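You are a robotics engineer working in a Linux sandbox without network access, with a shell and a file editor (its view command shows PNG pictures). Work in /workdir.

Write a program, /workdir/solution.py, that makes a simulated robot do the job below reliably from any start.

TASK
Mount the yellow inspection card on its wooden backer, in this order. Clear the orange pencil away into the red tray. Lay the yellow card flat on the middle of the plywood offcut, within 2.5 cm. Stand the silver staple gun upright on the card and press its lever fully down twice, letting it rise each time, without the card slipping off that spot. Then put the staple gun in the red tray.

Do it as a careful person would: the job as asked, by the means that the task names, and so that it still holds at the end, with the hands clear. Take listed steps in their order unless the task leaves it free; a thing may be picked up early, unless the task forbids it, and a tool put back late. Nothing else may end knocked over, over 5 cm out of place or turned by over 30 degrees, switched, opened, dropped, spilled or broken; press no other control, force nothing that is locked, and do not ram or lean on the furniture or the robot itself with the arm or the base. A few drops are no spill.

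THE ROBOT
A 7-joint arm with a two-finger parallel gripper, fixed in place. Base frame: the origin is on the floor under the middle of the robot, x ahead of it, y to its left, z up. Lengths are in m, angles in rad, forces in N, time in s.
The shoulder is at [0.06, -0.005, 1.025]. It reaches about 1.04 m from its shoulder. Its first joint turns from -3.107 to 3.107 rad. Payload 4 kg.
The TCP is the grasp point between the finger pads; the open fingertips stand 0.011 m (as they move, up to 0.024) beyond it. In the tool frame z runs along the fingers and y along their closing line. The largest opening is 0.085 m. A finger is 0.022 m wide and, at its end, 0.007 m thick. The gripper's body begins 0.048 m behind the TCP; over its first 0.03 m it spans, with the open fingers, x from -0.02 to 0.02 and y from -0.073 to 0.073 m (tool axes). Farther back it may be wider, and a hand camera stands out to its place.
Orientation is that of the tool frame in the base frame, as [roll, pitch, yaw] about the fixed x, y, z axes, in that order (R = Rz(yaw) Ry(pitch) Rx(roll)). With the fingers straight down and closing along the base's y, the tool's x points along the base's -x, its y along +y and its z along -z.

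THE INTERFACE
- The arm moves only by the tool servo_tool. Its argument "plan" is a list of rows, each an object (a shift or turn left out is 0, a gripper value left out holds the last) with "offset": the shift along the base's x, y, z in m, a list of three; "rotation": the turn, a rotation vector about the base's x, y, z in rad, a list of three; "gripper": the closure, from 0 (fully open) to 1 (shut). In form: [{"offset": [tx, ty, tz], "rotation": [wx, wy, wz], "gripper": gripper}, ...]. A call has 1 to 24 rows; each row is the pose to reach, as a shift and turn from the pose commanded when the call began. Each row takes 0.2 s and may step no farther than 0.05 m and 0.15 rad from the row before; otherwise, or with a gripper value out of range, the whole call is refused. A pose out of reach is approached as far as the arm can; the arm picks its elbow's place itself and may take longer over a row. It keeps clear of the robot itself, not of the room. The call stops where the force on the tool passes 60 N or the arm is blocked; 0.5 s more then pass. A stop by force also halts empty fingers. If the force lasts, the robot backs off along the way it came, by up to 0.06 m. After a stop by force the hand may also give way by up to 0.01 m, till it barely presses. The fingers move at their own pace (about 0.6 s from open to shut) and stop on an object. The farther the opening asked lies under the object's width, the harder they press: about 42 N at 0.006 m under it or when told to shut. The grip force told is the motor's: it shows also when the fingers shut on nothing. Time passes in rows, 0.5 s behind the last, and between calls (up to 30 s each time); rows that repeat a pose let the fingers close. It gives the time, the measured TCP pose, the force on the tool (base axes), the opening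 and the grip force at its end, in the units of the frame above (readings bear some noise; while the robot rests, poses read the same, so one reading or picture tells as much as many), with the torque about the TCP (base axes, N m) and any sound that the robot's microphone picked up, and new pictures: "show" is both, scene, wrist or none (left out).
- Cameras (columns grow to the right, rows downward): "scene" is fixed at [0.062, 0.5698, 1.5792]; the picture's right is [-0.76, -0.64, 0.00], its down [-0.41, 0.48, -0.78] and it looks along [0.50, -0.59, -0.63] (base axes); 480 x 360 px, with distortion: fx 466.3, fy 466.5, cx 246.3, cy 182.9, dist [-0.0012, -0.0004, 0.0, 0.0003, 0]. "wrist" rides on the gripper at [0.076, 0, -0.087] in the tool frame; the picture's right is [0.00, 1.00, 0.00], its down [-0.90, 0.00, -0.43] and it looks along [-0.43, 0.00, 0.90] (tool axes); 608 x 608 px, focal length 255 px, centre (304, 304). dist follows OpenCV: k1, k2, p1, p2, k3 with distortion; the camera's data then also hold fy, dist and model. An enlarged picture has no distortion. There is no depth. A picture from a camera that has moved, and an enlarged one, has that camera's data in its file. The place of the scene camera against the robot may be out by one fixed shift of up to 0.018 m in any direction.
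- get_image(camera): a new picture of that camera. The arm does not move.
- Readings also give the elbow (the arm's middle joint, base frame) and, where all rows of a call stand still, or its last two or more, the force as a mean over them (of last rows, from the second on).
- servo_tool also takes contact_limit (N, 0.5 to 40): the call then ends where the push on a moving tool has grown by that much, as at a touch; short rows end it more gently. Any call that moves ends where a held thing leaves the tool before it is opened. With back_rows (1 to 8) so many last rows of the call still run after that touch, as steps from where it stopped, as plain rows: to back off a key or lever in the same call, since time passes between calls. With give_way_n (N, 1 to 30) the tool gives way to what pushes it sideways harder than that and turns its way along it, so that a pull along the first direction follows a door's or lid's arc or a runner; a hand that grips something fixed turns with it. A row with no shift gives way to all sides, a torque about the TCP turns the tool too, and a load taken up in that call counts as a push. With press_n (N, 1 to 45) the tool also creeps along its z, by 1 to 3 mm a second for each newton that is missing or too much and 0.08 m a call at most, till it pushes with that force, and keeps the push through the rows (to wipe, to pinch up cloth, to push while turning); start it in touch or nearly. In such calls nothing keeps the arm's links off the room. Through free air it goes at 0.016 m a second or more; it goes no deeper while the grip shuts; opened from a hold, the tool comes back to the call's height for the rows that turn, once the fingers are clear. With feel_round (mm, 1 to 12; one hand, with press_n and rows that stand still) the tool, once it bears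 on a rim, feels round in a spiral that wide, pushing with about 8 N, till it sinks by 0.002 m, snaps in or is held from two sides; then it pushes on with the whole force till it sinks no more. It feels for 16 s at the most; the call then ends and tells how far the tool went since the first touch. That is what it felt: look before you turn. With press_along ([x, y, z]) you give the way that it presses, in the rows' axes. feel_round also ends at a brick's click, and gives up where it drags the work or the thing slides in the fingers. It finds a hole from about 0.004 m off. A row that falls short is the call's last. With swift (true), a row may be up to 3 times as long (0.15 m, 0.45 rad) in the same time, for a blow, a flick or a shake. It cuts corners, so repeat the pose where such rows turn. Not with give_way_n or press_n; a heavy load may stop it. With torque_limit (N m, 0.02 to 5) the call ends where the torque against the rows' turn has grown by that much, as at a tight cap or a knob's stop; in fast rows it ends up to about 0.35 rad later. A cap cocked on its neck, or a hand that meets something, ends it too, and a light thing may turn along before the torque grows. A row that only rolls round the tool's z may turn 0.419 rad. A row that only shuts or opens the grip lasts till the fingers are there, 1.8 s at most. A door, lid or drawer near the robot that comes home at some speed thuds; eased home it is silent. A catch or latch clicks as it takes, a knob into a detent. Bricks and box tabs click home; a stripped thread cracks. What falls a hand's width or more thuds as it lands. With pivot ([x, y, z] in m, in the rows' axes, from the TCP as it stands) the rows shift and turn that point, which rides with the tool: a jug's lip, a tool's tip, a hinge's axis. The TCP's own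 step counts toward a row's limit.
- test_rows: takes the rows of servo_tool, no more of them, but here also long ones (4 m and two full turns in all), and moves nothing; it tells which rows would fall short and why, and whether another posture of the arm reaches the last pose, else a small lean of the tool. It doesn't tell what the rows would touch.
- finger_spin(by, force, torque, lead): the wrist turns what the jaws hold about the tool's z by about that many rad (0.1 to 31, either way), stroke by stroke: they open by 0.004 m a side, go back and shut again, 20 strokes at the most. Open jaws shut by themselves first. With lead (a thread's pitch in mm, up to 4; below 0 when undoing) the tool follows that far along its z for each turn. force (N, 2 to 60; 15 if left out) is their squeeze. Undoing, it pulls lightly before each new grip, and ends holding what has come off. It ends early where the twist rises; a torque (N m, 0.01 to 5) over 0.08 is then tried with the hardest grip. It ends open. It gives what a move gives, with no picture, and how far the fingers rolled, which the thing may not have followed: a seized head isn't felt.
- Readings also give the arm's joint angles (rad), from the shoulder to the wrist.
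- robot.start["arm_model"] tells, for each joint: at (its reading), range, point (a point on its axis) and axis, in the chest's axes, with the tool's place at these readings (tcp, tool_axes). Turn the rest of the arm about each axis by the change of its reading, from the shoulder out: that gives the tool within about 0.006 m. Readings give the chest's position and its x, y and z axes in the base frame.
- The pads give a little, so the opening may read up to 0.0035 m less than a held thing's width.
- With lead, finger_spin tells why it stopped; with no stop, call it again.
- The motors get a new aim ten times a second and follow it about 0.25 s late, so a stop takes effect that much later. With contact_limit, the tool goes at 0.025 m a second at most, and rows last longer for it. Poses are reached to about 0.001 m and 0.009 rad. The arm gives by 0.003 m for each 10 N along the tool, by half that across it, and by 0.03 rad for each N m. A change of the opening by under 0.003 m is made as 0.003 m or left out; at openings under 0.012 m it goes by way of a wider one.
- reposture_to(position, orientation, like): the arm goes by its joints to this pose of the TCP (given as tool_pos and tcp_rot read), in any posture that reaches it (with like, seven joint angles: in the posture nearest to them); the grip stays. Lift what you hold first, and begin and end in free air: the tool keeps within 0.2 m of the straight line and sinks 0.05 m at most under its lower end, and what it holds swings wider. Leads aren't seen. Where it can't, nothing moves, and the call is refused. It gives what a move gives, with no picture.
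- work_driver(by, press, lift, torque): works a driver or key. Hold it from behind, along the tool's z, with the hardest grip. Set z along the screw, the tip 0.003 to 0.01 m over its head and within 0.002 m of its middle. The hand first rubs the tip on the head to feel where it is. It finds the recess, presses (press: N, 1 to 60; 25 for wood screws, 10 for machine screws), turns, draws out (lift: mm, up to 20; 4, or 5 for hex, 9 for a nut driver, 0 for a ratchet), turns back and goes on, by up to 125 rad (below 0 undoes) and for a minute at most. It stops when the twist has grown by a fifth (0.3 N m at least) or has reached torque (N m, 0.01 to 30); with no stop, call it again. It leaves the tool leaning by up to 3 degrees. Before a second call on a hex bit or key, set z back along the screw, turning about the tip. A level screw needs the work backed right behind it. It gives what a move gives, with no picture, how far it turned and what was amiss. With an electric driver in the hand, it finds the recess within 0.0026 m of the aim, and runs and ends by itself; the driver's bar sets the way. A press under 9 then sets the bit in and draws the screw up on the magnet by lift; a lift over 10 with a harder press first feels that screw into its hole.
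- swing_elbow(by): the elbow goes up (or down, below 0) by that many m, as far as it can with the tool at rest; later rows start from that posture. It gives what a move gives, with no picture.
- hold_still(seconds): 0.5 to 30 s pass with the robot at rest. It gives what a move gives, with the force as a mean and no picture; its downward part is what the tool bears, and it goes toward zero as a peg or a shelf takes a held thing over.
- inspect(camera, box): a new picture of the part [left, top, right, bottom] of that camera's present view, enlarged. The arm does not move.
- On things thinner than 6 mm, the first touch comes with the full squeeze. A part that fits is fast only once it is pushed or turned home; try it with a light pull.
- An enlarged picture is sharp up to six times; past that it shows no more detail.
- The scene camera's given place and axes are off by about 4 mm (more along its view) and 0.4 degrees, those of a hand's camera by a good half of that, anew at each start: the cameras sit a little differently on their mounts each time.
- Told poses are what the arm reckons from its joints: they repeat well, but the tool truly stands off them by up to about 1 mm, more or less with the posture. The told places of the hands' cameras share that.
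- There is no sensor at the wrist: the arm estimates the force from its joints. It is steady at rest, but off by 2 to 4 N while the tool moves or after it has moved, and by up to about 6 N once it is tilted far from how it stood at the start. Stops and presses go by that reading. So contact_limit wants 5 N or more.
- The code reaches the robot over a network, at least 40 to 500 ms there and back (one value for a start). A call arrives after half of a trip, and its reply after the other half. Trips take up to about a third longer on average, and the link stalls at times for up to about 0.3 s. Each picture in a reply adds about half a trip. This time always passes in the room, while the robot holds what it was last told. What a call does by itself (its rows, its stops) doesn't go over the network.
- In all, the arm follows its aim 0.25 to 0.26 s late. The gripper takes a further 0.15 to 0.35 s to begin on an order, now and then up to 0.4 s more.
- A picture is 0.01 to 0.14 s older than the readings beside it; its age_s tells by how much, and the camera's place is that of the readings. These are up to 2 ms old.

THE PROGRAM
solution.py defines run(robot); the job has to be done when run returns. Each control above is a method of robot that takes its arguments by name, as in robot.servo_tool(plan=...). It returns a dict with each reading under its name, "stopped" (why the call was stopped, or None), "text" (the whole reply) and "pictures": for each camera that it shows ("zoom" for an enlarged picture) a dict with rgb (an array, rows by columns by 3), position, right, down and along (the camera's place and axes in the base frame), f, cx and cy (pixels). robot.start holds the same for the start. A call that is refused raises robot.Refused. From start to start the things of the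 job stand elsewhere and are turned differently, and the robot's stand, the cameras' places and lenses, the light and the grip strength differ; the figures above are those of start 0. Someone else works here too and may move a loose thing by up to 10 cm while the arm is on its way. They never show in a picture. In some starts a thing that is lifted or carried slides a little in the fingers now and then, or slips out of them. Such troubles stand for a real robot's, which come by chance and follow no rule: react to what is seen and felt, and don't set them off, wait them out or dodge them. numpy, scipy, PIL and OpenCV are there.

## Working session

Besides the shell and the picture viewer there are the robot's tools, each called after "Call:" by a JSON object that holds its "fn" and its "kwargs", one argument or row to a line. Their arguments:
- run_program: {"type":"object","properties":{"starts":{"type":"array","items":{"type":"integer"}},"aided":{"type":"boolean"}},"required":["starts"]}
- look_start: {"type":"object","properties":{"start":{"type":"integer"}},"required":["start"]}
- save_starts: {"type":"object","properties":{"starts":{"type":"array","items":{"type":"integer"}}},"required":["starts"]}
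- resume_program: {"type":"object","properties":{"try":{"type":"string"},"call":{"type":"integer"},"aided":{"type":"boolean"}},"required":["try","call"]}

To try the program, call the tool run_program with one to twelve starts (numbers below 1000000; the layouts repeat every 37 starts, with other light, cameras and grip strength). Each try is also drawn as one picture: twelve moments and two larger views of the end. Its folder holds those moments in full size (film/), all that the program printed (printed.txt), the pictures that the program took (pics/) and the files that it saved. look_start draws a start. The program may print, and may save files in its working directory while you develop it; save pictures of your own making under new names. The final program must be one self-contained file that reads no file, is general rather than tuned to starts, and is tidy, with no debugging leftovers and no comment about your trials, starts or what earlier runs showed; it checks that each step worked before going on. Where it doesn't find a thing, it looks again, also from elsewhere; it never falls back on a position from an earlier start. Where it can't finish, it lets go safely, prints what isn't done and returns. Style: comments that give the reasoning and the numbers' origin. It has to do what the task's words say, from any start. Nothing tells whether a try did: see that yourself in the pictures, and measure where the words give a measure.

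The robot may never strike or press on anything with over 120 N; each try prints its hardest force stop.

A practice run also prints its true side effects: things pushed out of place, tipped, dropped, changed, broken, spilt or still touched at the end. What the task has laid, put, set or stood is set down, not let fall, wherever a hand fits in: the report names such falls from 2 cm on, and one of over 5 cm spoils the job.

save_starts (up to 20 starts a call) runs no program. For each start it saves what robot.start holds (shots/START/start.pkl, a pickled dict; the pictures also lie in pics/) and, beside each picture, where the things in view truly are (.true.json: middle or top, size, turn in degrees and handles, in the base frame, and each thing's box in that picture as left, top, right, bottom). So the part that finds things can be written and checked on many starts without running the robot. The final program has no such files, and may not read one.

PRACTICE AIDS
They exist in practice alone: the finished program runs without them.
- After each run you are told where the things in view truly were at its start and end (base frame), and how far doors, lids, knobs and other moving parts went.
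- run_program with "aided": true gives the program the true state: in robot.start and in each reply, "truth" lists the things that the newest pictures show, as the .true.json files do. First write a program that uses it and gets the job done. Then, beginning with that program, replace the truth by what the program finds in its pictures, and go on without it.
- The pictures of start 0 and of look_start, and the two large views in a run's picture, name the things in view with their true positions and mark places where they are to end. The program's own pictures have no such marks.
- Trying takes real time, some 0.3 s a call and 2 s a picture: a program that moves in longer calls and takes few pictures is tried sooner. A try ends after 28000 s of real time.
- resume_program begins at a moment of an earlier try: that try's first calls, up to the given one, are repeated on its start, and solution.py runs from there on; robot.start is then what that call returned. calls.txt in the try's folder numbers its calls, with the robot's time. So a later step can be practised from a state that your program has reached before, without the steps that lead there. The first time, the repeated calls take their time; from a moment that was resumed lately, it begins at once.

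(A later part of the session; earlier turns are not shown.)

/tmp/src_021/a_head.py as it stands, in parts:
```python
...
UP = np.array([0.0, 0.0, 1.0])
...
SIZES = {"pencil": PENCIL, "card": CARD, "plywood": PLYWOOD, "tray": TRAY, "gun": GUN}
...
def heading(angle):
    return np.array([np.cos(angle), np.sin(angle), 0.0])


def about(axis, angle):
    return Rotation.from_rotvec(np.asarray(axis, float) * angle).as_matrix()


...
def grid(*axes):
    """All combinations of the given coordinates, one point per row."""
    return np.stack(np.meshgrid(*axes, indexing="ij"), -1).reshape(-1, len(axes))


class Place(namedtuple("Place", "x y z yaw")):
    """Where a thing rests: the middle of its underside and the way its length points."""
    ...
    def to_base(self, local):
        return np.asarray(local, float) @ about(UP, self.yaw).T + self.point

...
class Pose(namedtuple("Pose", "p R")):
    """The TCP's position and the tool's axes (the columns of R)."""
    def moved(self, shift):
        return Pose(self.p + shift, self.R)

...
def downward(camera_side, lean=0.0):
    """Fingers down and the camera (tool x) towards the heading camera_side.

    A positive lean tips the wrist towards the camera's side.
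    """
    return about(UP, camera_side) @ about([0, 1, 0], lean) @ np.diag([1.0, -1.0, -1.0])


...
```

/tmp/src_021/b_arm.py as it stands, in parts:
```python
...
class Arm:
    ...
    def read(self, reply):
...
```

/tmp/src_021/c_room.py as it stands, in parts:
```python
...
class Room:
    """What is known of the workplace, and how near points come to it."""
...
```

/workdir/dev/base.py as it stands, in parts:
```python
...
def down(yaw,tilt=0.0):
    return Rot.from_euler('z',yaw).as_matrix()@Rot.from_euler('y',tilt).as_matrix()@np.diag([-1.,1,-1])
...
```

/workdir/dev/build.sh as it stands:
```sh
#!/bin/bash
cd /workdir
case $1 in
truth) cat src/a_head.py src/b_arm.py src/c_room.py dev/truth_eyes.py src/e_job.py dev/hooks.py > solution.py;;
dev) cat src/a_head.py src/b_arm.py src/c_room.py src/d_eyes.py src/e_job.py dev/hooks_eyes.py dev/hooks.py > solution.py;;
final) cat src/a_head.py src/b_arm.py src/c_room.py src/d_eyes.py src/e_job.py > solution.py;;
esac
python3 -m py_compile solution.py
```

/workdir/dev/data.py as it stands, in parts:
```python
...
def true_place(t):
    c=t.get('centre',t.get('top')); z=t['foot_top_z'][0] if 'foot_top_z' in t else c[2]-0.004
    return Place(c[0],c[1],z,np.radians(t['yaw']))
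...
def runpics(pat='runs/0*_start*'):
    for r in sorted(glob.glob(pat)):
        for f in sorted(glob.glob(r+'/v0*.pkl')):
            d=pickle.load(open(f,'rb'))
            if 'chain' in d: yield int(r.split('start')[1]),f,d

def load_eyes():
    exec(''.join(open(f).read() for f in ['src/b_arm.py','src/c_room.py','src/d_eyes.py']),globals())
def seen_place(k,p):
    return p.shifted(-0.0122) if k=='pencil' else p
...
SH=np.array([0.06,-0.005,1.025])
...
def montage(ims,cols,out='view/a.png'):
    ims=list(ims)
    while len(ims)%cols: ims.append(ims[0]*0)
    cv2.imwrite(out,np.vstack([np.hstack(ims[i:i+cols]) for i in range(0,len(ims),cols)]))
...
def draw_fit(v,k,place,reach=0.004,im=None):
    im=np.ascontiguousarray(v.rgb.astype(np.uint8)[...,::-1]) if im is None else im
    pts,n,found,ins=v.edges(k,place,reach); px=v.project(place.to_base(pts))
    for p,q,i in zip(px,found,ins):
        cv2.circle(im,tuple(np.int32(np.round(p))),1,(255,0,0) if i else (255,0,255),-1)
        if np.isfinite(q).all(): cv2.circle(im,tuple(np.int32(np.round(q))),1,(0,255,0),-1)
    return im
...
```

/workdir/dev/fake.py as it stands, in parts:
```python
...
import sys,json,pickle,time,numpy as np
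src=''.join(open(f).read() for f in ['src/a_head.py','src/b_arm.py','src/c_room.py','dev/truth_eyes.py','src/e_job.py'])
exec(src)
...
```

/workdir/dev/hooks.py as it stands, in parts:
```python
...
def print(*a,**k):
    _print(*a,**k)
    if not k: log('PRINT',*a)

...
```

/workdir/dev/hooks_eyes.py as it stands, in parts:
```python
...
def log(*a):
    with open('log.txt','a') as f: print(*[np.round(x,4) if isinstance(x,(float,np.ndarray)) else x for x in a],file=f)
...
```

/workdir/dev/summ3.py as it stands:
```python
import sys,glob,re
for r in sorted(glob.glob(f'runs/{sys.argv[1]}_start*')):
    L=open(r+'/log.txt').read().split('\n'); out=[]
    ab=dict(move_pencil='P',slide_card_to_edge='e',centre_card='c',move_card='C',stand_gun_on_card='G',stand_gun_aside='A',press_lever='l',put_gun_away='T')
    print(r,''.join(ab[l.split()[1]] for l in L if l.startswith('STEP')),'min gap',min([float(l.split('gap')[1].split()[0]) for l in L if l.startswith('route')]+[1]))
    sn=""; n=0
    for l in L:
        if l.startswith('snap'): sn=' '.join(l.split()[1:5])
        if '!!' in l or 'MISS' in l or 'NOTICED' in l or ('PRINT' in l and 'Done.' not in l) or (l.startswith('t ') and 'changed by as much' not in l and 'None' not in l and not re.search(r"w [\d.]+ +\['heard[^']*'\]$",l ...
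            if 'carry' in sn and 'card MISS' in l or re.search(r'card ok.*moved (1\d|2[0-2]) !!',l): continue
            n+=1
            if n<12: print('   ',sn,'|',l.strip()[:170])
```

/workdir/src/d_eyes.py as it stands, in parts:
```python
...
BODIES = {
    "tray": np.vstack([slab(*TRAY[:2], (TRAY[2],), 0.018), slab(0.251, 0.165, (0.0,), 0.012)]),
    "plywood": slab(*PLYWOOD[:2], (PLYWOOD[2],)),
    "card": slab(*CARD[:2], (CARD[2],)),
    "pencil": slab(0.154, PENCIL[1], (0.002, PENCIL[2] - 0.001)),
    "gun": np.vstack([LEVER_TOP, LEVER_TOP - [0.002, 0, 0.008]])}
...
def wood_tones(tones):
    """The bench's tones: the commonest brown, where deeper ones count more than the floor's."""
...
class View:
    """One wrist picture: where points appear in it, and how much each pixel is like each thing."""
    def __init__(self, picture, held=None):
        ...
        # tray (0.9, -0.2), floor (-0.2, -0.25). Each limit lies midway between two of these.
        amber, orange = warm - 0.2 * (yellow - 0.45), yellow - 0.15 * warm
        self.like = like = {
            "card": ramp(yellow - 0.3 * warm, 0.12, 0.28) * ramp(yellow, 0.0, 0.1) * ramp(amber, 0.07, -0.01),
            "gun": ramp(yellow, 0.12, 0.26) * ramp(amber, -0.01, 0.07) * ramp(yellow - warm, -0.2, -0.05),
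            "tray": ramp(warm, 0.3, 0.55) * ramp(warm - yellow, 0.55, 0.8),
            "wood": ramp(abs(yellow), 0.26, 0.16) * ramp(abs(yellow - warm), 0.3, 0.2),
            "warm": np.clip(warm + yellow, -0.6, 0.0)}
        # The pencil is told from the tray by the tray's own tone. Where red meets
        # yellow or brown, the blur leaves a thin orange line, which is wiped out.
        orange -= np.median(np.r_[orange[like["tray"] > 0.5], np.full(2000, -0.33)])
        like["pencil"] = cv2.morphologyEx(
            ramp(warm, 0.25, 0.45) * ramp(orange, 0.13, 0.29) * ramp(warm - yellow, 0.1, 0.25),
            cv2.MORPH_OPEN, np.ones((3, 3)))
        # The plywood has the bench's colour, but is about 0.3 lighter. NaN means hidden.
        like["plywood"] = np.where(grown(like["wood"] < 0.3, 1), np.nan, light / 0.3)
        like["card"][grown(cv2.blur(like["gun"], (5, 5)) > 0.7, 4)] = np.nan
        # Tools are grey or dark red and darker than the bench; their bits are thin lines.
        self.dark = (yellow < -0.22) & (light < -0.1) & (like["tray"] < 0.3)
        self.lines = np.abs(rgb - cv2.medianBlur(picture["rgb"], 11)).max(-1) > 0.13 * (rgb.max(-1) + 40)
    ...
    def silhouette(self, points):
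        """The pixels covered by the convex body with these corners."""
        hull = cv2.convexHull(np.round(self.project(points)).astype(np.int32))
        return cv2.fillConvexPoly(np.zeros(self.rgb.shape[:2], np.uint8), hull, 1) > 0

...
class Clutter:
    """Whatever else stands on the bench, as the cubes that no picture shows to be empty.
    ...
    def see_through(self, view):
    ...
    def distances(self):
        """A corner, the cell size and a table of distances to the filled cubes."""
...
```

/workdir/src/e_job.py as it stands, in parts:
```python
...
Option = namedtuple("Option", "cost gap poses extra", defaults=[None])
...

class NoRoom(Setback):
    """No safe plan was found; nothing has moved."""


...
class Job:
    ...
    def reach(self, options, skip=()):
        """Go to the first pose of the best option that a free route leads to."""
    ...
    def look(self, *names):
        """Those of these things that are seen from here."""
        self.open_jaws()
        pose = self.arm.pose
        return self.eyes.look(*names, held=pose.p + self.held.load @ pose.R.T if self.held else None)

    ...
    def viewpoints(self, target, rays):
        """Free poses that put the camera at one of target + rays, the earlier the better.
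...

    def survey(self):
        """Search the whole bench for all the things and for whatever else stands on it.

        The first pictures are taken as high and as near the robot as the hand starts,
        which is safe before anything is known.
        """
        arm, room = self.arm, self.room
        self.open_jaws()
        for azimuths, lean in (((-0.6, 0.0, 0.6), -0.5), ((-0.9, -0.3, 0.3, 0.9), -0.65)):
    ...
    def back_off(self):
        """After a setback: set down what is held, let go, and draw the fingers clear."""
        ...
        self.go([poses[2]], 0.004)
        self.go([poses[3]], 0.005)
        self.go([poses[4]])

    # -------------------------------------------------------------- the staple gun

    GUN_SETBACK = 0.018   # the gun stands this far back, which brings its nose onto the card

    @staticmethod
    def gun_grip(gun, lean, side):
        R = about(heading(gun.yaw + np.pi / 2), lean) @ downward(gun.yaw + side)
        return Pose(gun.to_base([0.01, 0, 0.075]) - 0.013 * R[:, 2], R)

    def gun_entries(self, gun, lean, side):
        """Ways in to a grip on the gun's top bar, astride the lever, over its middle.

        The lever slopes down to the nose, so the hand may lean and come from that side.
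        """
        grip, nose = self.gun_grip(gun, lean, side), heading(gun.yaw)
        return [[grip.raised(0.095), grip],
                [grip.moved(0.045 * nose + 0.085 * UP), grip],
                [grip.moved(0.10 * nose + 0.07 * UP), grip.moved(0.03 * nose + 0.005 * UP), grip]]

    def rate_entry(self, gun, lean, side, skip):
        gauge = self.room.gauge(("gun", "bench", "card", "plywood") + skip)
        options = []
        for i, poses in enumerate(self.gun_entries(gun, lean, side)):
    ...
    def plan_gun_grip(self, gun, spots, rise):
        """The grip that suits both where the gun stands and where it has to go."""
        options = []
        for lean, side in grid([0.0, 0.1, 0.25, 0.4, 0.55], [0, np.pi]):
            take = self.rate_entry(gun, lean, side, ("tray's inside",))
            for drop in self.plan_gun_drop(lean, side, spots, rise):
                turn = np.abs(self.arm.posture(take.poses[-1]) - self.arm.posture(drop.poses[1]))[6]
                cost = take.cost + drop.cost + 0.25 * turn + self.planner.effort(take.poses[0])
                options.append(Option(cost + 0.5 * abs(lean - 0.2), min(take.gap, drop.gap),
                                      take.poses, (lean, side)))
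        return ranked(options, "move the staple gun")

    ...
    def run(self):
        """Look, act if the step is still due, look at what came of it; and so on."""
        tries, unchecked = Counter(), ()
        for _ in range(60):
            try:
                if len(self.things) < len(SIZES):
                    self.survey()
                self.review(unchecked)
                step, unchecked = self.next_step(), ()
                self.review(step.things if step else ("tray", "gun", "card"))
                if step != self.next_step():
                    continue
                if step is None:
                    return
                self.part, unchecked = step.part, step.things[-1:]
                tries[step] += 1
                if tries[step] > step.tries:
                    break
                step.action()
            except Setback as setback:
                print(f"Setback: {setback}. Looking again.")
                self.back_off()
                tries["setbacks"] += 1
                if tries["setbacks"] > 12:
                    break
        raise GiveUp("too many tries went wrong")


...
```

View /workdir/view/a.png

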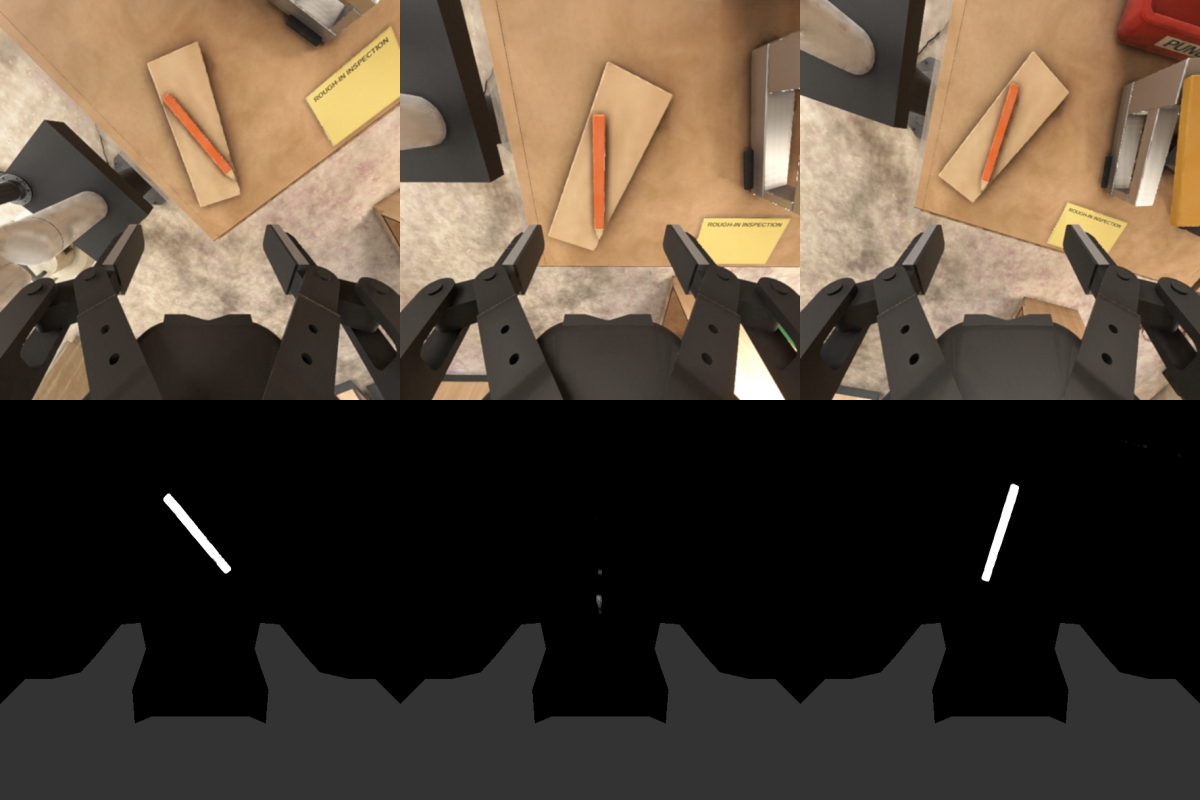

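```bash
cd /workdir && cat > /tmp/p253b.py <<'E'
exec(open('dev/data.py').read()); load_eyes()
def tones(pic):
    rgb=cv2.GaussianBlur(pic['rgb'].astype(np.float32),(0,0),0.7)
    red,green,blue=np.moveaxis(np.log((rgb+4)/(320-rgb)),-1,0); t=np.dstack([red-green,green-blue,green])
    return np.moveaxis(t-wood_tones(t[::4,::4].reshape(-1,3)),-1,0)
rows=[]
for s,f,d in runpics('runs/02[0-2]_start*'):
    if d.get('held') or 'pencil' not in d['now']: continue
    v=View(d['pic']); warm,yellow,light=tones(d['pic']); orange=yellow-0.15*warm
    P=seen_place('pencil',true_place(d['truth']['pencil'])); m=v.silhouette(P.to_base(BODIES['pencil']*[0.9,0.5,1]))&(v.hidden==0)&(warm>0.3)
    tr=v.like['tray']>0.5
    if m.sum()<60: continue
    thick=cv2.erode(tr.astype(np.uint8),np.ones((25,25),np.uint8))>0
    rows.append((f[5:],m.sum(),np.median(warm[m]),np.median(yellow[m]),np.median(orange[m]),(tr&m).sum()/m.sum(),tr.sum(),np.median(orange[tr]) if tr.any() else np.nan,thick.sum(),np.median(orange[thick]) if thick.any() else np.nan,np.nanmean(v.like['pencil'][m]),P.z))
print(len(rows))
for r in sorted(rows,key=lambda r:r[10])[:14]: print(r[0],np.round(r[1:],2))
A=np.array([r[1:] for r in rows],float)
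for i,n in enumerate('n warm yellow orange astray ntray trayorange nthick thickorange like'.split()): print(n,np.round(np.nanpercentile(A[:,i],[0,2,25,50,75,98,100]),2))
E
python3 /tmp/p253b.py
```

```text
565
020_start233/v027.pkl [ 3.430e+02  1.080e+00 -7.000e-02 -2.300e-01  9.500e-01  4.529e+03
 -1.900e-01  3.650e+02 -2.000e-01  0.000e+00  8.800e-01]
020_start234/v012.pkl [ 3.710e+02  7.400e-01 -1.700e-01 -2.800e-01  1.000e+00  2.736e+03
 -3.500e-01  0.000e+00        nan  0.000e+00  8.800e-01]
020_start234/v014.pkl [ 1.440e+02  7.200e-01 -1.900e-01 -3.000e-01  9.000e-01  2.261e+03
 -4.100e-01  0.000e+00        nan  0.000e+00  8.800e-01]
020_start234/v016.pkl [ 1.880e+02  7.200e-01 -2.000e-01 -3.100e-01  9.000e-01  2.235e+03
 -4.000e-01  0.000e+00        nan  0.000e+00  8.800e-01]
020_start235/v040.pkl [ 6.7500e+02  3.8000e-01 -3.2000e-01 -3.8000e-01  0.0000e+00  1.0365e+04
 -3.7000e-01  6.8200e+02 -4.2000e-01  0.0000e+00  8.8000e-01]
021_start245/v019.pkl [ 8.9100e+02  8.2000e-01 -1.2000e-01 -2.4000e-01  1.0000e+00  1.0031e+04
 -2.3000e-01  3.2030e+03 -2.4000e-01  0.0000e+00  8.8000e-01]
020_start232/v040.pkl [ 1.3400e+02  6.7000e-01 -2.2000e-01 -3.1000e-01  6.8000e-01  1.3136e+04
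 -3.2000e-01  2.0900e+02 -3.5000e-01  0.0000e+00  8.8000e-01]
022_start252/v016.pkl [ 3.59e+02  9.20e-01 -4.00e-02 -1.80e-01  1.00e+00  6.88e+03 -2.20e-01
  4.61e+02 -2.60e-01  0.00e+00  8.80e-01]
022_start252/v014.pkl [ 3.730e+02  9.600e-01 -6.000e-02 -2.000e-01  1.000e+00  7.082e+03
 -2.200e-01  5.270e+02 -2.700e-01  0.000e+00  8.800e-01]
022_start252/v022.pkl [ 1.230e+02  9.000e-01 -7.000e-02 -2.000e-01  9.100e-01  1.467e+03
 -1.900e-01  0.000e+00        nan  1.000e-02  8.800e-01]
021_start244/v012.pkl [ 7.0100e+02  8.1000e-01 -1.7000e-01 -3.0000e-01  8.8000e-01  1.1305e+04
 -2.7000e-01  3.6030e+03 -3.1000e-01  1.0000e-02  8.8000e-01]
022_start253/v009.pkl [1.386e+03 9.100e-01 1.900e-01 6.000e-02 8.000e-01 2.215e+03 6.000e-02
 0.000e+00       nan 2.000e-02 9.000e-01]
022_start252/v020.pkl [ 1.150e+02  9.600e-01 -7.000e-02 -2.100e-01  9.300e-01  1.473e+03
 -2.000e-01  0.000e+00        nan  3.000e-02  8.800e-01]
020_start233/v018.pkl [ 1.930e+02  1.050e+00 -4.000e-02 -1.900e-01  1.000e+00  5.305e+03
 -2.500e-01  1.277e+03 -2.300e-01  5.000e-02  8.800e-01]
n [  60.   99.  308.  427.  793. 1454. 2412.]
warm [0.37 0.41 0.62 0.66 0.73 1.03 1.14]
yellow [-0.32 -0.08  0.14  0.21  0.25  0.37  0.43]
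orange [-0.38 -0.21  0.05  0.1   0.14  0.27  0.33]
astray [0.   0.   0.   0.   0.02 0.97 1.  ]
ntray [0.000000e+00 1.136000e+01 1.008500e+04 1.533500e+04 2.704900e+04
 6.196244e+04 8.196600e+04]
trayorange [-0.49 -0.46 -0.38 -0.34 -0.31 -0.14  0.1 ]
nthick [    0.       0.    1331.    4198.    9814.   34659.08 51303.  ]
thickorange [-0.59 -0.48 -0.38 -0.34 -0.31 -0.21 -0.17]
like [0.   0.02 0.87 0.97 1.   1.   1.  ]
```

```bash
cd /workdir && python3 - <<'E'
def rep(a,b):
    global s
    assert s.count(a)==1,(s.count(a),a); s=s.replace(a,b)
p='src/d_eyes.py'; s=open(p).read()
rep('''        # The pencil is told from the tray by the tray's own tone. Where red meets
        # yellow or brown, the blur leaves a thin orange line, which is wiped out.
        orange -= np.median(np.r_[orange[like["tray"] > 0.5], np.full(2000, -0.33)])
''','''        # The pencil is told from the tray by the tray's own tone, which is -0.33 as a
        # rule and -0.2 at most. Where red meets yellow or brown, the blur leaves a thin
        # orange line, which is wiped out.
        orange -= min(np.median(np.r_[orange[like["tray"] > 0.5], np.full(2000, -0.33)]), -0.2)
''')
open(p,'w').write(s)
p='src/e_job.py'; s=open(p).read()
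rep('''class NoRoom(Setback):
    """No safe plan was found; nothing has moved."""
''','''class NoRoom(Setback):
    """No safe plan was found; nothing has moved."""
''')
rep('''    def survey(self):''','''    def look_round(self, name):
        """Pictures from new sides show more of the air round a thing to be empty."""
        target = self.things[name].point + 0.1 * UP
        for azimuth in self.planner.random.uniform(0, 2 * np.pi) + np.arange(5) * 0.4 * np.pi:
            rays = [distance * (np.cos(slant) * UP + np.sin(slant) * heading(azimuth))
                    for slant in (0.6, 0.35) for distance in (0.35, 0.42, 0.28)]
            with suppress(NoRoom):
                self.reach(self.viewpoints(target, rays))
                self.look()

    def survey(self):''')
rep('''    @staticmethod
    def gun_grip(gun, lean, side):
        R = about(heading(gun.yaw + np.pi / 2), lean) @ downward(gun.yaw + side)
        return Pose(gun.to_base([0.01, 0, 0.075]) - 0.013 * R[:, 2], R)

    def gun_entries(self, gun, lean, side):
        """Ways in to a grip on the gun's top bar, astride the lever, over its middle.

        The lever slopes down to the nose, so the hand may lean and come from that side.
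        """
''','''    # The hand's lean towards the nose, and the camera's side: 0 is the nose's. The lever
    # rises towards the tail, so a hand that leans that way must keep its camera off it.
    GUN_GRIPS = np.vstack([grid([0.0, 0.1, 0.25, 0.4, 0.55], [0, np.pi]), grid([-0.12, -0.25, -0.35], [0])])

    @staticmethod
    def gun_grip(gun, lean, side):
        """On the frame's top bar, astride the lever, with the palm 5 mm or more above it."""
        R = about(heading(gun.yaw + np.pi / 2), lean) @ downward(gun.yaw + side)
        return Pose(gun.to_base([0.01, 0, 0.075 + 0.032 * max(-lean, 0)]) - 0.013 * R[:, 2], R)

    def gun_entries(self, gun, lean, side):
        """Ways in to a grip: from above, or from the nose, to which the lever slopes down."""
''')
rep('''        for lean, side in grid([0.0, 0.1, 0.25, 0.4, 0.55], [0, np.pi]):
            take =''','''        for lean, side in self.GUN_GRIPS:
            take =''')
rep('''                options.append(Option(cost + 0.5 * abs(lean - 0.2), min(take.gap, drop.gap),
                                      take.poses, (lean, side)))''','''                cost += 0.5 * abs(lean - 0.2) + 1.5 * max(-lean, 0)
                options.append(Option(cost, min(take.gap, drop.gap), take.poses, (lean, side)))''')
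rep('''        tries, unchecked = Counter(), ()
        for _ in range(60):
            try:
                if len(self.things) < len(SIZES):
                    self.survey()
''','''        tries, unchecked, cramped = Counter(), (), False
        for _ in range(60):
            try:
                if len(self.things) < len(SIZES):
                    self.survey()
                for name in unchecked if cramped else ():
                    self.look_round(name)
                cramped = False
''')
rep('''                self.back_off()
                tries["setbacks"] += 1
''','''                self.back_off()
                cramped = isinstance(setback, NoRoom)
                tries["setbacks"] += 1
''')
open(p,'w').write(s)
E
cat > /tmp/gg.py <<'E'
exec(open('dev/data.py').read()); load_eyes(); exec(open('src/e_job.py').read())
class Rb: pass
for r in sorted(glob.glob('runs/01[89]_*')+glob.glob('runs/02[0-2]_*')):
    s=int(r.split('start')[1]); D=[pickle.load(open(f,'rb')) for f in sorted(glob.glob(r+'/v*.pkl'))]
    k=[i for i,d in enumerate(D) if 'stand_gun_on_card' in d['chain']]
    if s==256: k=[21]
    if not k: continue
    room=Room()
    def state(d): room.top,room.edge,room.end=d['top'],Place(*d['edge']),d['end']; room.things.clear(); room.things.update({k:Place(*p) for k,p in d['things'].items()})
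    state(D[3]); c=Clutter(room,SH)
    for i,d in enumerate(D[:k[0]]):
        if i>=3: state(D[i+1]); room.things.update({k:Place(*p) for k,p in d['things'].items() if k not in room.things})
        if d['held_points'] is None and d['opening']>0.08: c.see_through(View(d['pic']))
    room.clutter=c.distances()
    rb=Rb(); rb.start=pickle.load(open(f'shots/{s%37}/start.pkl','rb'))
    job=Job(rb); job.room=job.planner.room=job.eyes.room=room; job.things=room.things
    pickle.dump((s,room.top,tuple(room.edge),room.end,{k:tuple(v) for k,v in room.things.items()},room.clutter),open(f'/tmp/room_{s}.pkl','wb'))
    o=job.plan_gun_grip(room.things['gun'],job.spots_on_card,0.025)
    print(s,s%37,'best',np.round(o[0].extra,2),round(o[0].cost,2),round(o[0].gap,3),'usable',len(o),'max gap',round(max(x.gap for x in o),3),flush=True)
E
python3 /tmp/gg.py
```

```text
200 15 best [0. 0.] 0.27 0.021 usable 26 max gap 0.054
201 16 best [0.55 0.  ] 1.06 0.013 usable 26 max gap 0.013
202 17 best [0.25 3.14] 0.18 0.052 usable 26 max gap 0.054
203 18 best [0. 0.] 0.23 0.021 usable 26 max gap 0.049
204 19 best [0.25 0.  ] 0.15 0.033 usable 26 max gap 0.041
205 20 best [0.25 0.  ] 0.18 0.054 usable 26 max gap 0.054
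206 21 best [0.1  3.14] 0.42 0.043 usable 18 max gap 0.056
207 22 best [0.25 3.14] 0.13 0.052 usable 26 max gap 0.055
209 24 best [0.25 3.14] 0.17 0.054 usable 26 max gap 0.054
210 25 best [0.25 0.  ] 0.12 0.052 usable 26 max gap 0.054
211 26 best [0.25 0.  ] 0.18 0.045 usable 26 max gap 0.051
208 23 best [0.25 3.14] 0.23 0.054 usable 26 max gap 0.055
212 27 best [0.25 3.14] 0.17 0.044 usable 26 max gap 0.05
213 28 best [0.25 3.14] 0.18 0.054 usable 26 max gap 0.054
214 29 best [0.25 3.14] 0.15 0.054 usable 26 max gap 0.054
215 30 best [0.25 0.  ] 0.46 0.054 usable 26 max gap 0.055
216 31 best [0.55 0.  ] 0.67 0.017 usable 26 max gap 0.017
217 32 best [0.25 0.  ] 0.12 0.045 usable 26 max gap 0.055
218 33 best [-0.35  0.  ] 1.39 0.014 usable 26 max gap 0.014
219 34 best [-0.12  0.  ] 0.81 0.025 usable 10 max gap 0.047
220 35 best [0.25 0.  ] 0.2 0.037 usable 26 max gap 0.048
221 36 best [0.25 3.14] 0.2 0.033 usable 26 max gap 0.056
222 0 best [0.25 0.  ] 0.14 0.04 usable 26 max gap 0.045
230 8 best [0.55 3.14] 1.48 0.01 usable 26 max gap 0.01
232 10 best [0.1 0. ] 0.16 0.037 usable 26 max gap 0.055Traceback (most recent call last):
  File "/tmp/gg.py", line 10, in <module>
    state(D[3]); c=Clutter(room,SH)
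    ~~~~~^^^^^^
  File "/tmp/gg.py", line 9, in state
    def state(d): room.top,room.edge,room.end=d['top'],Place(*d['edge']),d['end']; room.things.clear(); room.things.update({k:Place(*p) for k,p in d['things'].items()})
                                                       ~~~~~^^^^^^^^^^^^
TypeError: __main__.Place() argument after * must be an iterable, not NoneType
```

```bash
cd /workdir && sed -n 1,22p runs/020_start233/log.txt | grep -v reposture | cut -c1-150; sed -i "s/state(D\[3\]); c=Clutter(room,SH)/f0=[i for i,d in enumerate(D) if d['edge'] and len(d['things'])==5][0]; state(D[f0]); c=Clutter(room,SH)/; s/if i>=3: state/if i>=f0: state/; s/runs\/01\[89\]_\*/runs\/01[56]_*/" /tmp/gg.py; sed -i "s/if d\['held_points'\] is None and/if i>=f0-3 and d.get('held_points') is None and/" /tmp/gg.py; python3 /tmp/gg.py
```

```text
PRINT plan {'name': 'card', 'frac': 0.968215774070053, 'done': False} /workdir/runs/020_start233
snap 1 t 8.8 survey () w 0.0851
snap 2 t 11.4 survey () w 0.0851
snap 3 t 14.1 survey () w 0.0851
search missing ["bench's edge"]
snap 4 t 14.1 survey () w 0.0851
snap 5 t 18.1 survey () w 0.0851
snap 6 t 20.8 survey () w 0.0851
snap 7 t 23.4 survey () w 0.0851
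   tray ok [0.5214 0.2981 0.8785] 175 share 0.79 n 230 doubt 1.2 err [-4.2 -2.5 -1.5] 0.4 tilt 0
   plywood ok [ 0.4245 -0.0186  0.8785] 68 share 0.92 n 196 doubt 1.2 err [-2.   4.1 -1.5] -0.2 tilt 0
   card ok [ 0.7366 -0.1468  0.8785] 1 share 0.76 n 194 doubt 2.0 err [ 7.6  0.2 -1.5] 0.7 tilt 0 edge 53
   pencil ok [ 0.4247 -0.0178  0.8965] 90 share 0.90 n 207 doubt 2.0 err [-1.   4.7 -1.5] 0.2 tilt 0
   gun ok [ 0.6176 -0.0776  0.8785] 279 share 0.86 n 338 doubt 1.1 err [-0.5  5.8 -1.5] 0.1 tilt 0
search missing []
111 0 best [0.55 0.  ] 0.61 0.02 usable 6 max gap 0.02
112 1 best [0.1 0. ] 0.26 0.027 usable 18 max gap 0.055
113 2 best [0.55 0.  ] 0.48 0.022 usable 26 max gap 0.022
114 3 best [-0.35  0.  ] 4.38 -0.005 usable 8 max gap -0.005
115 4 best [0.4  3.14] 0.62 0.026 usable 14 max gap 0.056
116 5 best [0.55 3.14] 3.93 -0.003 usable 8 max gap -0.003
117 6 best [0.25 3.14] 0.23 0.03 usable 26 max gap 0.04
118 7 best [0.55 3.14] 0.28 0.038 usable 22 max gap 0.054
230 8 best [0.55 3.14] 1.48 0.01 usable 26 max gap 0.01
232 10 best [0.1 0. ] 0.16 0.037 usable 26 max gap 0.055
233 11 best [0.25 3.14] 0.22 0.054 usable 26 max gap 0.054
234 12 best [0.25 0.  ] 0.31 0.054 usable 26 max gap 0.055
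235 13 best [0.25 3.14] 0.12 0.045 usable 26 max gap 0.055
240 18 best [0. 0.] 0.19 0.023 usable 26 max gap 0.054
241 19 best [0.25 0.  ] 0.14 0.032 usable 26 max gap 0.04
242 20 best [0.25 0.  ] 0.18 0.054 usable 26 max gap 0.054
243 21 best [0.1  3.14] 0.41 0.04 usable 18 max gap 0.055
244 22 best [0.25 3.14] 0.13 0.049 usable 26 max gap 0.049
245 23 best [0.25 3.14] 0.23 0.054 usable 26 max gap 0.055
250 28 best [0.25 3.14] 0.18 0.054 usable 26 max gap 0.054
251 29 best [0.25 3.14] 0.15 0.055 usable 26 max gap 0.055
252 30 best [0.25 0.  ] 0.46 0.054 usable 26 max gap 0.055
253 31 best [0.25 0.  ] 0.69 0.015 usable 26 max gap 0.016
254 32 best [0.25 0.  ] 0.12 0.044 usable 26 max gap 0.055
255 33 best [-0.35  0.  ] 1.84 0.009 usable 22 max gap 0.009
256 34 best [-0.35  0.  ] 1.41 0.021 usable 6 max gap 0.021
257 35 best [0.25 0.  ] 0.2 0.036 usable 26 max gap 0.048
```

```bash
cd /workdir && cat > dev/exp_room.py <<'E'

import os
START=int(os.getcwd().split('start')[-1].split('_')[0]); DONE=[]
_pg=Job.plan_gun_grip
def _p(self,gun,spots,rise):
    o=_pg(self,gun,spots,rise); log('PRINT grip',np.round(o[0].extra,2),float(o[0].cost),float(o[0].gap))
    if START in FORCE and not DONE: DONE.append(1); raise NoRoom('test')
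    return o
Job.plan_gun_grip=_p
E
dev/build.sh dev && cat dev/exp_room.py >> solution.py && echo "FORCE=(262,264)" >> solution.py && python3 -m py_compile solution.py
```

```text
(no output)
```

Call:
{"fn": "run_program", "kwargs": {
  "starts": [256,262,264,292],
  "aided": true
}}

```text
start 256: the program ran to its end; ended at 445 s after 204 calls; force stops 0; side effects: none; picture: runs/023_start256/film.png
truly, at the start (base frame, m): carpenter pencil middle [0.42, -0.031, 0.902], turned -90.0 degrees; punch list tray top [0.59, 0.25, 0.884], turned 0.0 degrees; inspection placard middle [0.773, -0.143, 0.881], turned 0.0 degrees; plywood offcut middle [0.42, -0.019, 0.889], turned -112.0 degrees; staple gun middle [0.641, -0.06, 0.93], turned 1.0 degrees; staple gun lever middle [0.631, -0.06, 1.003], turned to -0.0 degrees (shut 0.0, open 17.0); punch list tray middle [0.59, 0.25, 0.91], turned 0.0 degrees; impact driver direction switch middle [0.744, 0.049, 1.126], turned to 0.0 degrees (shut 0.0, open 50.0); impact driver chuck middle [0.759, 0.134, 1.088], turned to -0.0 degrees (shut 0.0, open 360.0); impact driver middle [0.748, 0.07, 1.028], turned 80.0 degrees
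truly, at the end (base frame, m): carpenter pencil middle [0.602, 0.28, 0.888], turned -1.0 degrees; punch list tray top [0.59, 0.25, 0.884], turned 0.0 degrees; inspection placard middle [0.428, -0.014, 0.899], turned 54.0 degrees; plywood offcut middle [0.422, -0.019, 0.889], turned -112.0 degrees; staple gun middle [0.59, 0.23, 0.934], turned 180.0 degrees; staple gun lever middle [0.6, 0.23, 1.007], turned to -0.0 degrees (shut 0.0, open 17.0); impact driver direction switch middle [0.744, 0.049, 1.126], turned to 0.0 degrees (shut 0.0, open 50.0); impact driver middle [0.748, 0.07, 1.028], turned 80.0 degrees; impact driver trigger middle [0.756, 0.116, 1.029], slid to -0.0 (shut 0.0, open 0.008); impact driver chuck middle [0.759, 0.134, 1.088], turned to -0.0 degrees (shut 0.0, open 360.0); punch list tray middle [0.59, 0.25, 0.91], turned 0.0 degrees; battery pack middle [0.75, 0.083, 0.909], turned 80.0 degrees
truly, parts that move: staple gun lever turns from 0 (shut) to 17 (open) degrees: -0 at the start, -0 to 17 on the way, -0 at the end; impact driver direction switch turns from 0 (shut) to 50 (open) degrees: 0 at the start, 0 to 0 on the way, 0 at the end; impact driver chuck turns from 0 (shut) to 360 (open) degrees: -0 at the start, -0 to -0 on the way, -0 at the end; impact driver trigger slides from 0 (shut) to 8 (open) mm: -0 at the start, -0 to -0 on the way, -0 at the end; cordless drill chuck turns from 0 (shut) to 360 (open) degrees: 0 at the start, 0 to 0 on the way, 0 at the end; cordless drill direction switch turns from 0 (shut) to 50 (open) degrees: -0 at the start, -0 to -0 on the way, -0 at the end; cordless drill trigger slides from 0 (shut) to 8 (open) mm: -0 at the start, -0 to -0 on the way, -0 at the end; battery pack release button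 turns from 0 (shut) to 14 (open) degrees: -0 at the start, -0 to -0 on the way, -0 at the end
Done.

start 262: the program ran to its end; ended at 457 s after 203 calls; force stops 0; side effects: none; picture: runs/023_start262/film.png
truly, at the start (base frame, m): carpenter pencil middle [0.42, -0.031, 0.902], turned -90.0 degrees; punch list tray top [0.504, 0.24, 0.884], turned 7.0 degrees; inspection placard middle [0.659, -0.142, 0.881], turned 0.0 degrees; plywood offcut middle [0.42, -0.019, 0.889], turned -112.0 degrees; staple gun middle [0.628, 0.005, 0.93], turned 66.0 degrees; staple gun lever middle [0.624, -0.004, 1.003], turned to -0.0 degrees (shut 0.0, open 17.0); punch list tray middle [0.504, 0.24, 0.91], turned 7.0 degrees; impact driver chuck middle [0.759, 0.134, 1.088], turned to -0.0 degrees (shut 0.0, open 360.0); impact driver direction switch middle [0.744, 0.049, 1.126], turned to 0.0 degrees (shut 0.0, open 50.0); impact driver trigger middle [0.756, 0.116, 1.029], slid to -0.0 (shut 0.0, open 0.008); impact driver middle [0.748, 0.07, 1.028], turned 80.0 degrees; cordless drill chuck middle [0.822, 0.071, 1.088], turned to 0.0 degrees (shut 0.0, open 360.0); battery pack release button middle [0.76, 0.142, 0.921], turned to -0.0 degrees (shut 0.0, open 14.0); battery pack middle [0.75, 0.083, 0.909], turned 80.0 degrees
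truly, at the end (base frame, m): carpenter pencil middle [0.514, 0.276, 0.888], turned 7.0 degrees; punch list tray top [0.504, 0.24, 0.884], turned 7.0 degrees; inspection placard middle [0.433, -0.018, 0.899], turned 54.0 degrees; plywood offcut middle [0.423, -0.019, 0.889], turned -112.0 degrees; staple gun middle [0.505, 0.221, 0.934], turned 7.0 degrees; staple gun lever middle [0.495, 0.22, 1.007], turned to -0.0 degrees (shut 0.0, open 17.0); punch list tray middle [0.504, 0.24, 0.91], turned 7.0 degrees; impact driver direction switch middle [0.744, 0.049, 1.126], turned to 0.0 degrees (shut 0.0, open 50.0); impact driver middle [0.748, 0.07, 1.028], turned 80.0 degrees; impact driver chuck middle [0.759, 0.134, 1.088], turned to -0.0 degrees (shut 0.0, open 360.0); battery pack middle [0.75, 0.083, 0.909], turned 80.0 degrees; cordless drill chuck middle [0.822, 0.071, 1.088], turned to 0.0 degrees (shut 0.0, open 360.0)
truly, parts that move: staple gun lever turns from 0 (shut) to 17 (open) degrees: -0 at the start, -0 to 17 on the way, -0 at the end; impact driver chuck turns from 0 (shut) to 360 (open) degrees: -0 at the start, -0 to -0 on the way, -0 at the end; impact driver direction switch turns from 0 (shut) to 50 (open) degrees: 0 at the start, 0 to 0 on the way, 0 at the end; impact driver trigger slides from 0 (shut) to 8 (open) mm: -0 at the start, -0 to -0 on the way, -0 at the end; cordless drill chuck turns from 0 (shut) to 360 (open) degrees: 0 at the start, 0 to 0 on the way, 0 at the end; battery pack release button turns from 0 (shut) to 14 (open) degrees: -0 at the start, -0 to -0 on the way, -0 at the end; cordless drill direction switch turns from 0 (shut) to 50 (open) degrees: -0 at the start, -0 to -0 on the way, -0 at the end; end cabinet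 top drawer slides from 0 (shut) to 400 (open) mm: 0 at the start, 0 to 0 on the way, 0 at the end
Setback: test. Looking again.
Done.

start 264: the program ran to its end; ended at 447 s after 209 calls; force stops 0; side effects: none; picture: runs/023_start264/film.png
truly, at the start (base frame, m): carpenter pencil middle [0.42, -0.031, 0.902], turned -90.0 degrees; punch list tray top [0.479, 0.289, 0.884], turned 7.0 degrees; inspection placard middle [0.651, -0.15, 0.881], turned 0.0 degrees; plywood offcut middle [0.42, -0.019, 0.889], turned -112.0 degrees; staple gun middle [0.64, 0.065, 0.93], turned 83.0 degrees; staple gun lever middle [0.639, 0.055, 1.003], turned to -0.0 degrees (shut 0.0, open 17.0); punch list tray middle [0.479, 0.289, 0.91], turned 7.0 degrees; impact driver direction switch middle [0.744, 0.049, 1.126], turned to 0.0 degrees (shut 0.0, open 50.0); impact driver chuck middle [0.759, 0.134, 1.088], turned to -0.0 degrees (shut 0.0, open 360.0); impact driver middle [0.748, 0.07, 1.028], turned 80.0 degrees; impact driver trigger middle [0.756, 0.116, 1.029], slid to -0.0 (shut 0.0, open 0.008); cordless drill chuck middle [0.822, 0.071, 1.088], turned to 0.0 degrees (shut 0.0, open 360.0); battery pack release button middle [0.76, 0.142, 0.921], turned to -0.0 degrees (shut 0.0, open 14.0); battery pack middle [0.75, 0.083, 0.909], turned 80.0 degrees
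truly, at the end (base frame, m): carpenter pencil middle [0.487, 0.321, 0.888], turned 7.0 degrees; punch list tray top [0.479, 0.289, 0.884], turned 7.0 degrees; inspection placard middle [0.428, -0.018, 0.899], turned 54.0 degrees; plywood offcut middle [0.422, -0.019, 0.889], turned -112.0 degrees; staple gun middle [0.481, 0.269, 0.934], turned -173.0 degrees; staple gun lever middle [0.491, 0.27, 1.007], turned to -0.0 degrees (shut 0.0, open 17.0); impact driver direction switch middle [0.744, 0.049, 1.126], turned to 0.0 degrees (shut 0.0, open 50.0); impact driver middle [0.748, 0.07, 1.028], turned 80.0 degrees; punch list tray middle [0.479, 0.289, 0.91], turned 7.0 degrees; impact driver trigger middle [0.756, 0.116, 1.029], slid to -0.0 (shut 0.0, open 0.008); impact driver chuck middle [0.759, 0.134, 1.088], turned to -0.0 degrees (shut 0.0, open 360.0); battery pack middle [0.75, 0.083, 0.909], turned 80.0 degrees
truly, parts that move: staple gun lever turns from 0 (shut) to 17 (open) degrees: -0 at the start, -0 to 17 on the way, -0 at the end; impact driver direction switch turns from 0 (shut) to 50 (open) degrees: 0 at the start, 0 to 0 on the way, 0 at the end; impact driver chuck turns from 0 (shut) to 360 (open) degrees: -0 at the start, -0 to -0 on the way, -0 at the end; impact driver trigger slides from 0 (shut) to 8 (open) mm: -0 at the start, -0 to -0 on the way, -0 at the end; cordless drill chuck turns from 0 (shut) to 360 (open) degrees: 0 at the start, 0 to 0 on the way, 0 at the end; battery pack release button turns from 0 (shut) to 14 (open) degrees: -0 at the start, -0 to -0 on the way, -0 at the end; cordless drill direction switch turns from 0 (shut) to 50 (open) degrees: -0 at the start, -0 to -0 on the way, -0 at the end; cordless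 drill trigger slides from 0 (shut) to 8 (open) mm: -0 at the start, -0 to -0 on the way, -0 at the end
Setback: test. Looking again.
Done.

start 292: the program ran to its end; ended at 412 s after 193 calls; force stops 0; side effects: none; picture: runs/023_start292/film.png
truly, at the start (base frame, m): carpenter pencil middle [0.42, 0.019, 0.902], turned -90.0 degrees; punch list tray top [0.59, 0.3, 0.884], turned 0.0 degrees; inspection placard middle [0.667, -0.106, 0.881], turned 0.0 degrees; plywood offcut middle [0.42, 0.031, 0.889], turned -112.0 degrees; staple gun middle [0.629, 0.087, 0.93], turned 73.0 degrees; staple gun lever middle [0.626, 0.077, 1.003], turned to -0.0 degrees (shut 0.0, open 17.0)
truly, at the end (base frame, m): carpenter pencil middle [0.579, 0.33, 0.888], turned -180.0 degrees; punch list tray top [0.59, 0.3, 0.884], turned 0.0 degrees; inspection placard middle [0.431, 0.036, 0.899], turned 47.0 degrees; plywood offcut middle [0.423, 0.031, 0.889], turned -112.0 degrees; staple gun middle [0.594, 0.279, 0.934], turned 180.0 degrees; staple gun lever middle [0.604, 0.279, 1.007], turned to -0.0 degrees (shut 0.0, open 17.0); impact driver direction switch middle [0.744, 0.099, 1.126], turned to 0.0 degrees (shut 0.0, open 50.0); punch list tray middle [0.59, 0.3, 0.91], turned 0.0 degrees; impact driver middle [0.748, 0.12, 1.028], turned 80.0 degrees; impact driver trigger middle [0.756, 0.166, 1.029], slid to -0.0 (shut 0.0, open 0.008); impact driver chuck middle [0.759, 0.184, 1.088], turned to -0.0 degrees (shut 0.0, open 360.0); battery pack middle [0.75, 0.133, 0.909], turned 80.0 degrees; battery pack release button middle [0.76, 0.192, 0.921], turned to -0.0 degrees (shut 0.0, open 14.0)
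truly, parts that move: staple gun lever turns from 0 (shut) to 17 (open) degrees: -0 at the start, -0 to 17 on the way, -0 at the end; impact driver direction switch turns from 0 (shut) to 50 (open) degrees: 0 at the start, 0 to 0 on the way, 0 at the end; impact driver chuck turns from 0 (shut) to 360 (open) degrees: -0 at the start, -0 to -0 on the way, -0 at the end; impact driver trigger slides from 0 (shut) to 8 (open) mm: -0 at the start, -0 to -0 on the way, -0 at the end; cordless drill chuck turns from 0 (shut) to 360 (open) degrees: 0 at the start, 0 to 0 on the way, 0 at the end; cordless drill direction switch turns from 0 (shut) to 50 (open) degrees: -0 at the start, -0 to -0 on the way, -0 at the end; battery pack release button turns from 0 (shut) to 14 (open) degrees: -0 at the start, -0 to -0 on the way, -0 at the end; cordless drill trigger slides from 0 (shut) to 8 (open) mm: -0 at the start, -0 to -0 on the way, -0 at the end
Done.
```

```bash
cd /workdir && python3 dev/summ3.py 023 | cut -c1-170; grep -c look_round runs/023_*/log.txt; grep "set down" runs/023_start256/log.txt; cat > /tmp/m.py <<'E'
exec(open('dev/data.py').read())
ims=[]
for s in (256,262,292):
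    for _,f,d in runpics(f'runs/023_start{s}'):
        if d.get('held')=='gun' and 'stand_gun_on_card' in d['chain']: ims.append(cv2.resize(np.ascontiguousarray(d['pic']['rgb'][...,::-1]),(400,400),interpolation=cv2.INTER_AREA)); print(s,d['truth']['gun'].get('tilt'),[ (t['name'],t.get('turned_to',t.get('value'))) for t in d['all'] if 'lever' in t['name']])
montage(ims,3)
E
python3 /tmp/m.py
```

```text
runs/023_start256 PeCGllT min gap 0.0175
    18 t 237.3 locate | PRINT grip [-0.35  0.  ] 1.5394 0.0163
    19 t 244.2 stand_gun_on_card/move_gun/hover_over | PRINT grip [-0.35  0.  ] 1.4356 0.0171
    27 t 367.2 locate | PRINT grip [0.1 0. ] 0.6153 0.0231
    28 t 372.6 put_gun_away/move_gun/hover_over | PRINT grip [0.1 0. ] 0.6045 0.0231
runs/023_start262 PeCGGllT min gap 0.0124
    14 t 162.6 locate | card ok [ 0.7196 -0.1883  0.882 ] 0 share 0.95 n 107 doubt 0.8 moved 60 !! err [-0.4 -2.3  2. ] 0.0 tilt 0 edge 14
    19 t 237.5 locate | PRINT grip [-0.35  0.  ] 0.8967 0.0238
    19 t 237.5 locate | PRINT Setback: test. Looking again.
    24 t 268.1 locate | PRINT grip [-0.35  0.  ] 0.91 0.0246
    25 t 272.9 stand_gun_on_card/move_gun/hover_over | PRINT grip [-0.35  0.  ] 0.8967 0.0232
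    33 t 393.2 locate | PRINT grip [0.1 0. ] 0.5293 0.0231
    34 t 398.6 put_gun_away/move_gun/hover_over | PRINT grip [0.1 0. ] 0.5182 0.0231
runs/023_start264 PeCGGllT min gap 0.0127
    18 t 217.4 locate | PRINT grip [0.55 0.  ] 2.4951 0.005
    18 t 217.4 locate | PRINT Setback: test. Looking again.
    24 t 251.0 locate | PRINT grip [0.4 0. ] 1.9296 0.0056
    25 t 257.5 stand_gun_on_card/move_gun/hover_over | gun ok [0.6393 0.052  0.8803] 83 share 0.86 n 107 doubt 2.8 moved 12 !! err [-13.   -0.9   0.3] 0.2 tilt 0
    25 t 257.5 stand_gun_on_card/move_gun/hover_over | PRINT grip [0. 0.] 2.1981 0.0041
    26 t 261.8 stand_gun_on_card/move_gun/hover_over | PRINT grip [0.1 0. ] 1.9789 0.0042
    34 t 380.7 locate | PRINT grip [0.25 0.  ] 0.5418 0.0224
    35 t 387.0 put_gun_away/move_gun/hover_over | PRINT grip [0.25 0.  ] 0.5388 0.0224
runs/023_start292 PeCGllT min gap 0.0086
    18 t 216.3 locate | PRINT grip [-0.35  0.  ] 1.2195 0.0156
    19 t 221.7 stand_gun_on_card/move_gun/hover_over | PRINT grip [-0.35  0.  ] 1.2269 0.0154
    27 t 338.2 locate | PRINT grip [0.1 0. ] 0.6513 0.0231
    28 t 343.6 put_gun_away/move_gun/hover_over | PRINT grip [0.25 0.  ] 0.642 0.0224
runs/023_start256/log.txt:0
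runs/023_start262/log.txt:2
runs/023_start264/log.txt:3
runs/023_start292/log.txt:0
set down dz 0.0002 w 0.014
set down dz 0.0006 w 0.038
set down dz 0.0006 w 0.0353
256 1 [('staple gun lever', None)]
262 2 [('staple gun lever', None)]
292 1 [('staple gun lever', None)]
```

View /workdir/view/a.png

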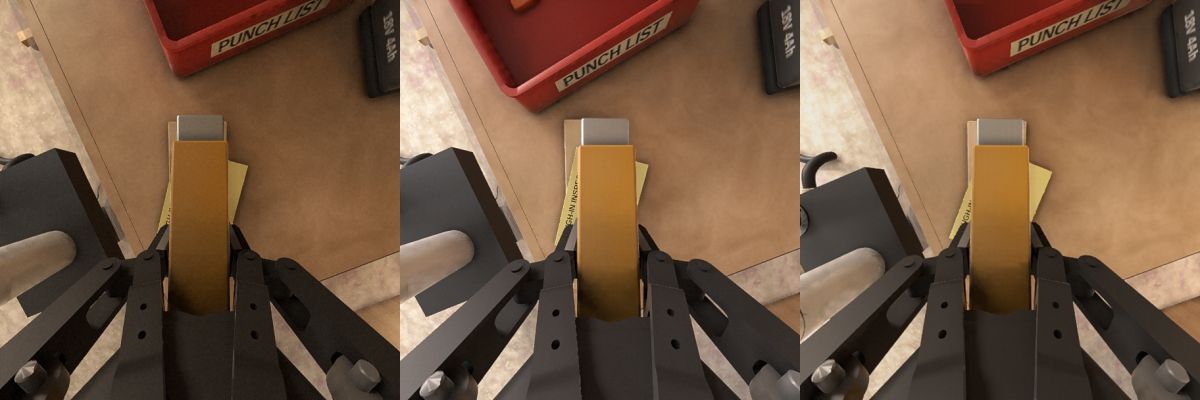

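```bash
cd /workdir && grep -n "snap 2[456] " -A1 runs/023_start264/log.txt | cut -c1-150; cat > /tmp/m.py <<'E'
exec(open('dev/data.py').read()); load_eyes()
ims=[]
for i in (25,26):
    d=pickle.load(open(f'runs/023_start264/v{i:03d}.pkl','rb')); v=View(d['pic']); n=pickle.load(open(f'runs/023_start264/v{i+1:03d}.pkl','rb'))
    P=Place(0.6393,0.052,0.8803,np.radians(83)) if i==25 else true_place(d['truth']['gun'])
    ims.append(draw_fit(v,'gun',P))
montage(ims,2)
E
python3 /tmp/m.py
```

```text
92:snap 24 t 251.0 locate ('gun',) w 0.0852
93-   gun ok [0.6405 0.064  0.8803] 84 share 0.89 n 112 doubt 0.9 moved 0 err [-0.9 -0.6  0.3] 0.6 tilt 0
--
97:snap 25 t 257.5 stand_gun_on_card/move_gun/hover_over ('gun',) w 0.0852
98-   gun ok [0.6393 0.052  0.8803] 83 share 0.86 n 107 doubt 2.8 moved 12 !! err [-13.   -0.9   0.3] 0.2 tilt 0
--
101:snap 26 t 261.8 stand_gun_on_card/move_gun/hover_over ('gun',) w 0.0852
102-   gun ok [0.6404 0.0602 0.8803] 83 share 0.86 n 64 doubt 2.2 moved 8 err [-4.7 -1.   0.3] 0.5 tilt 0
```

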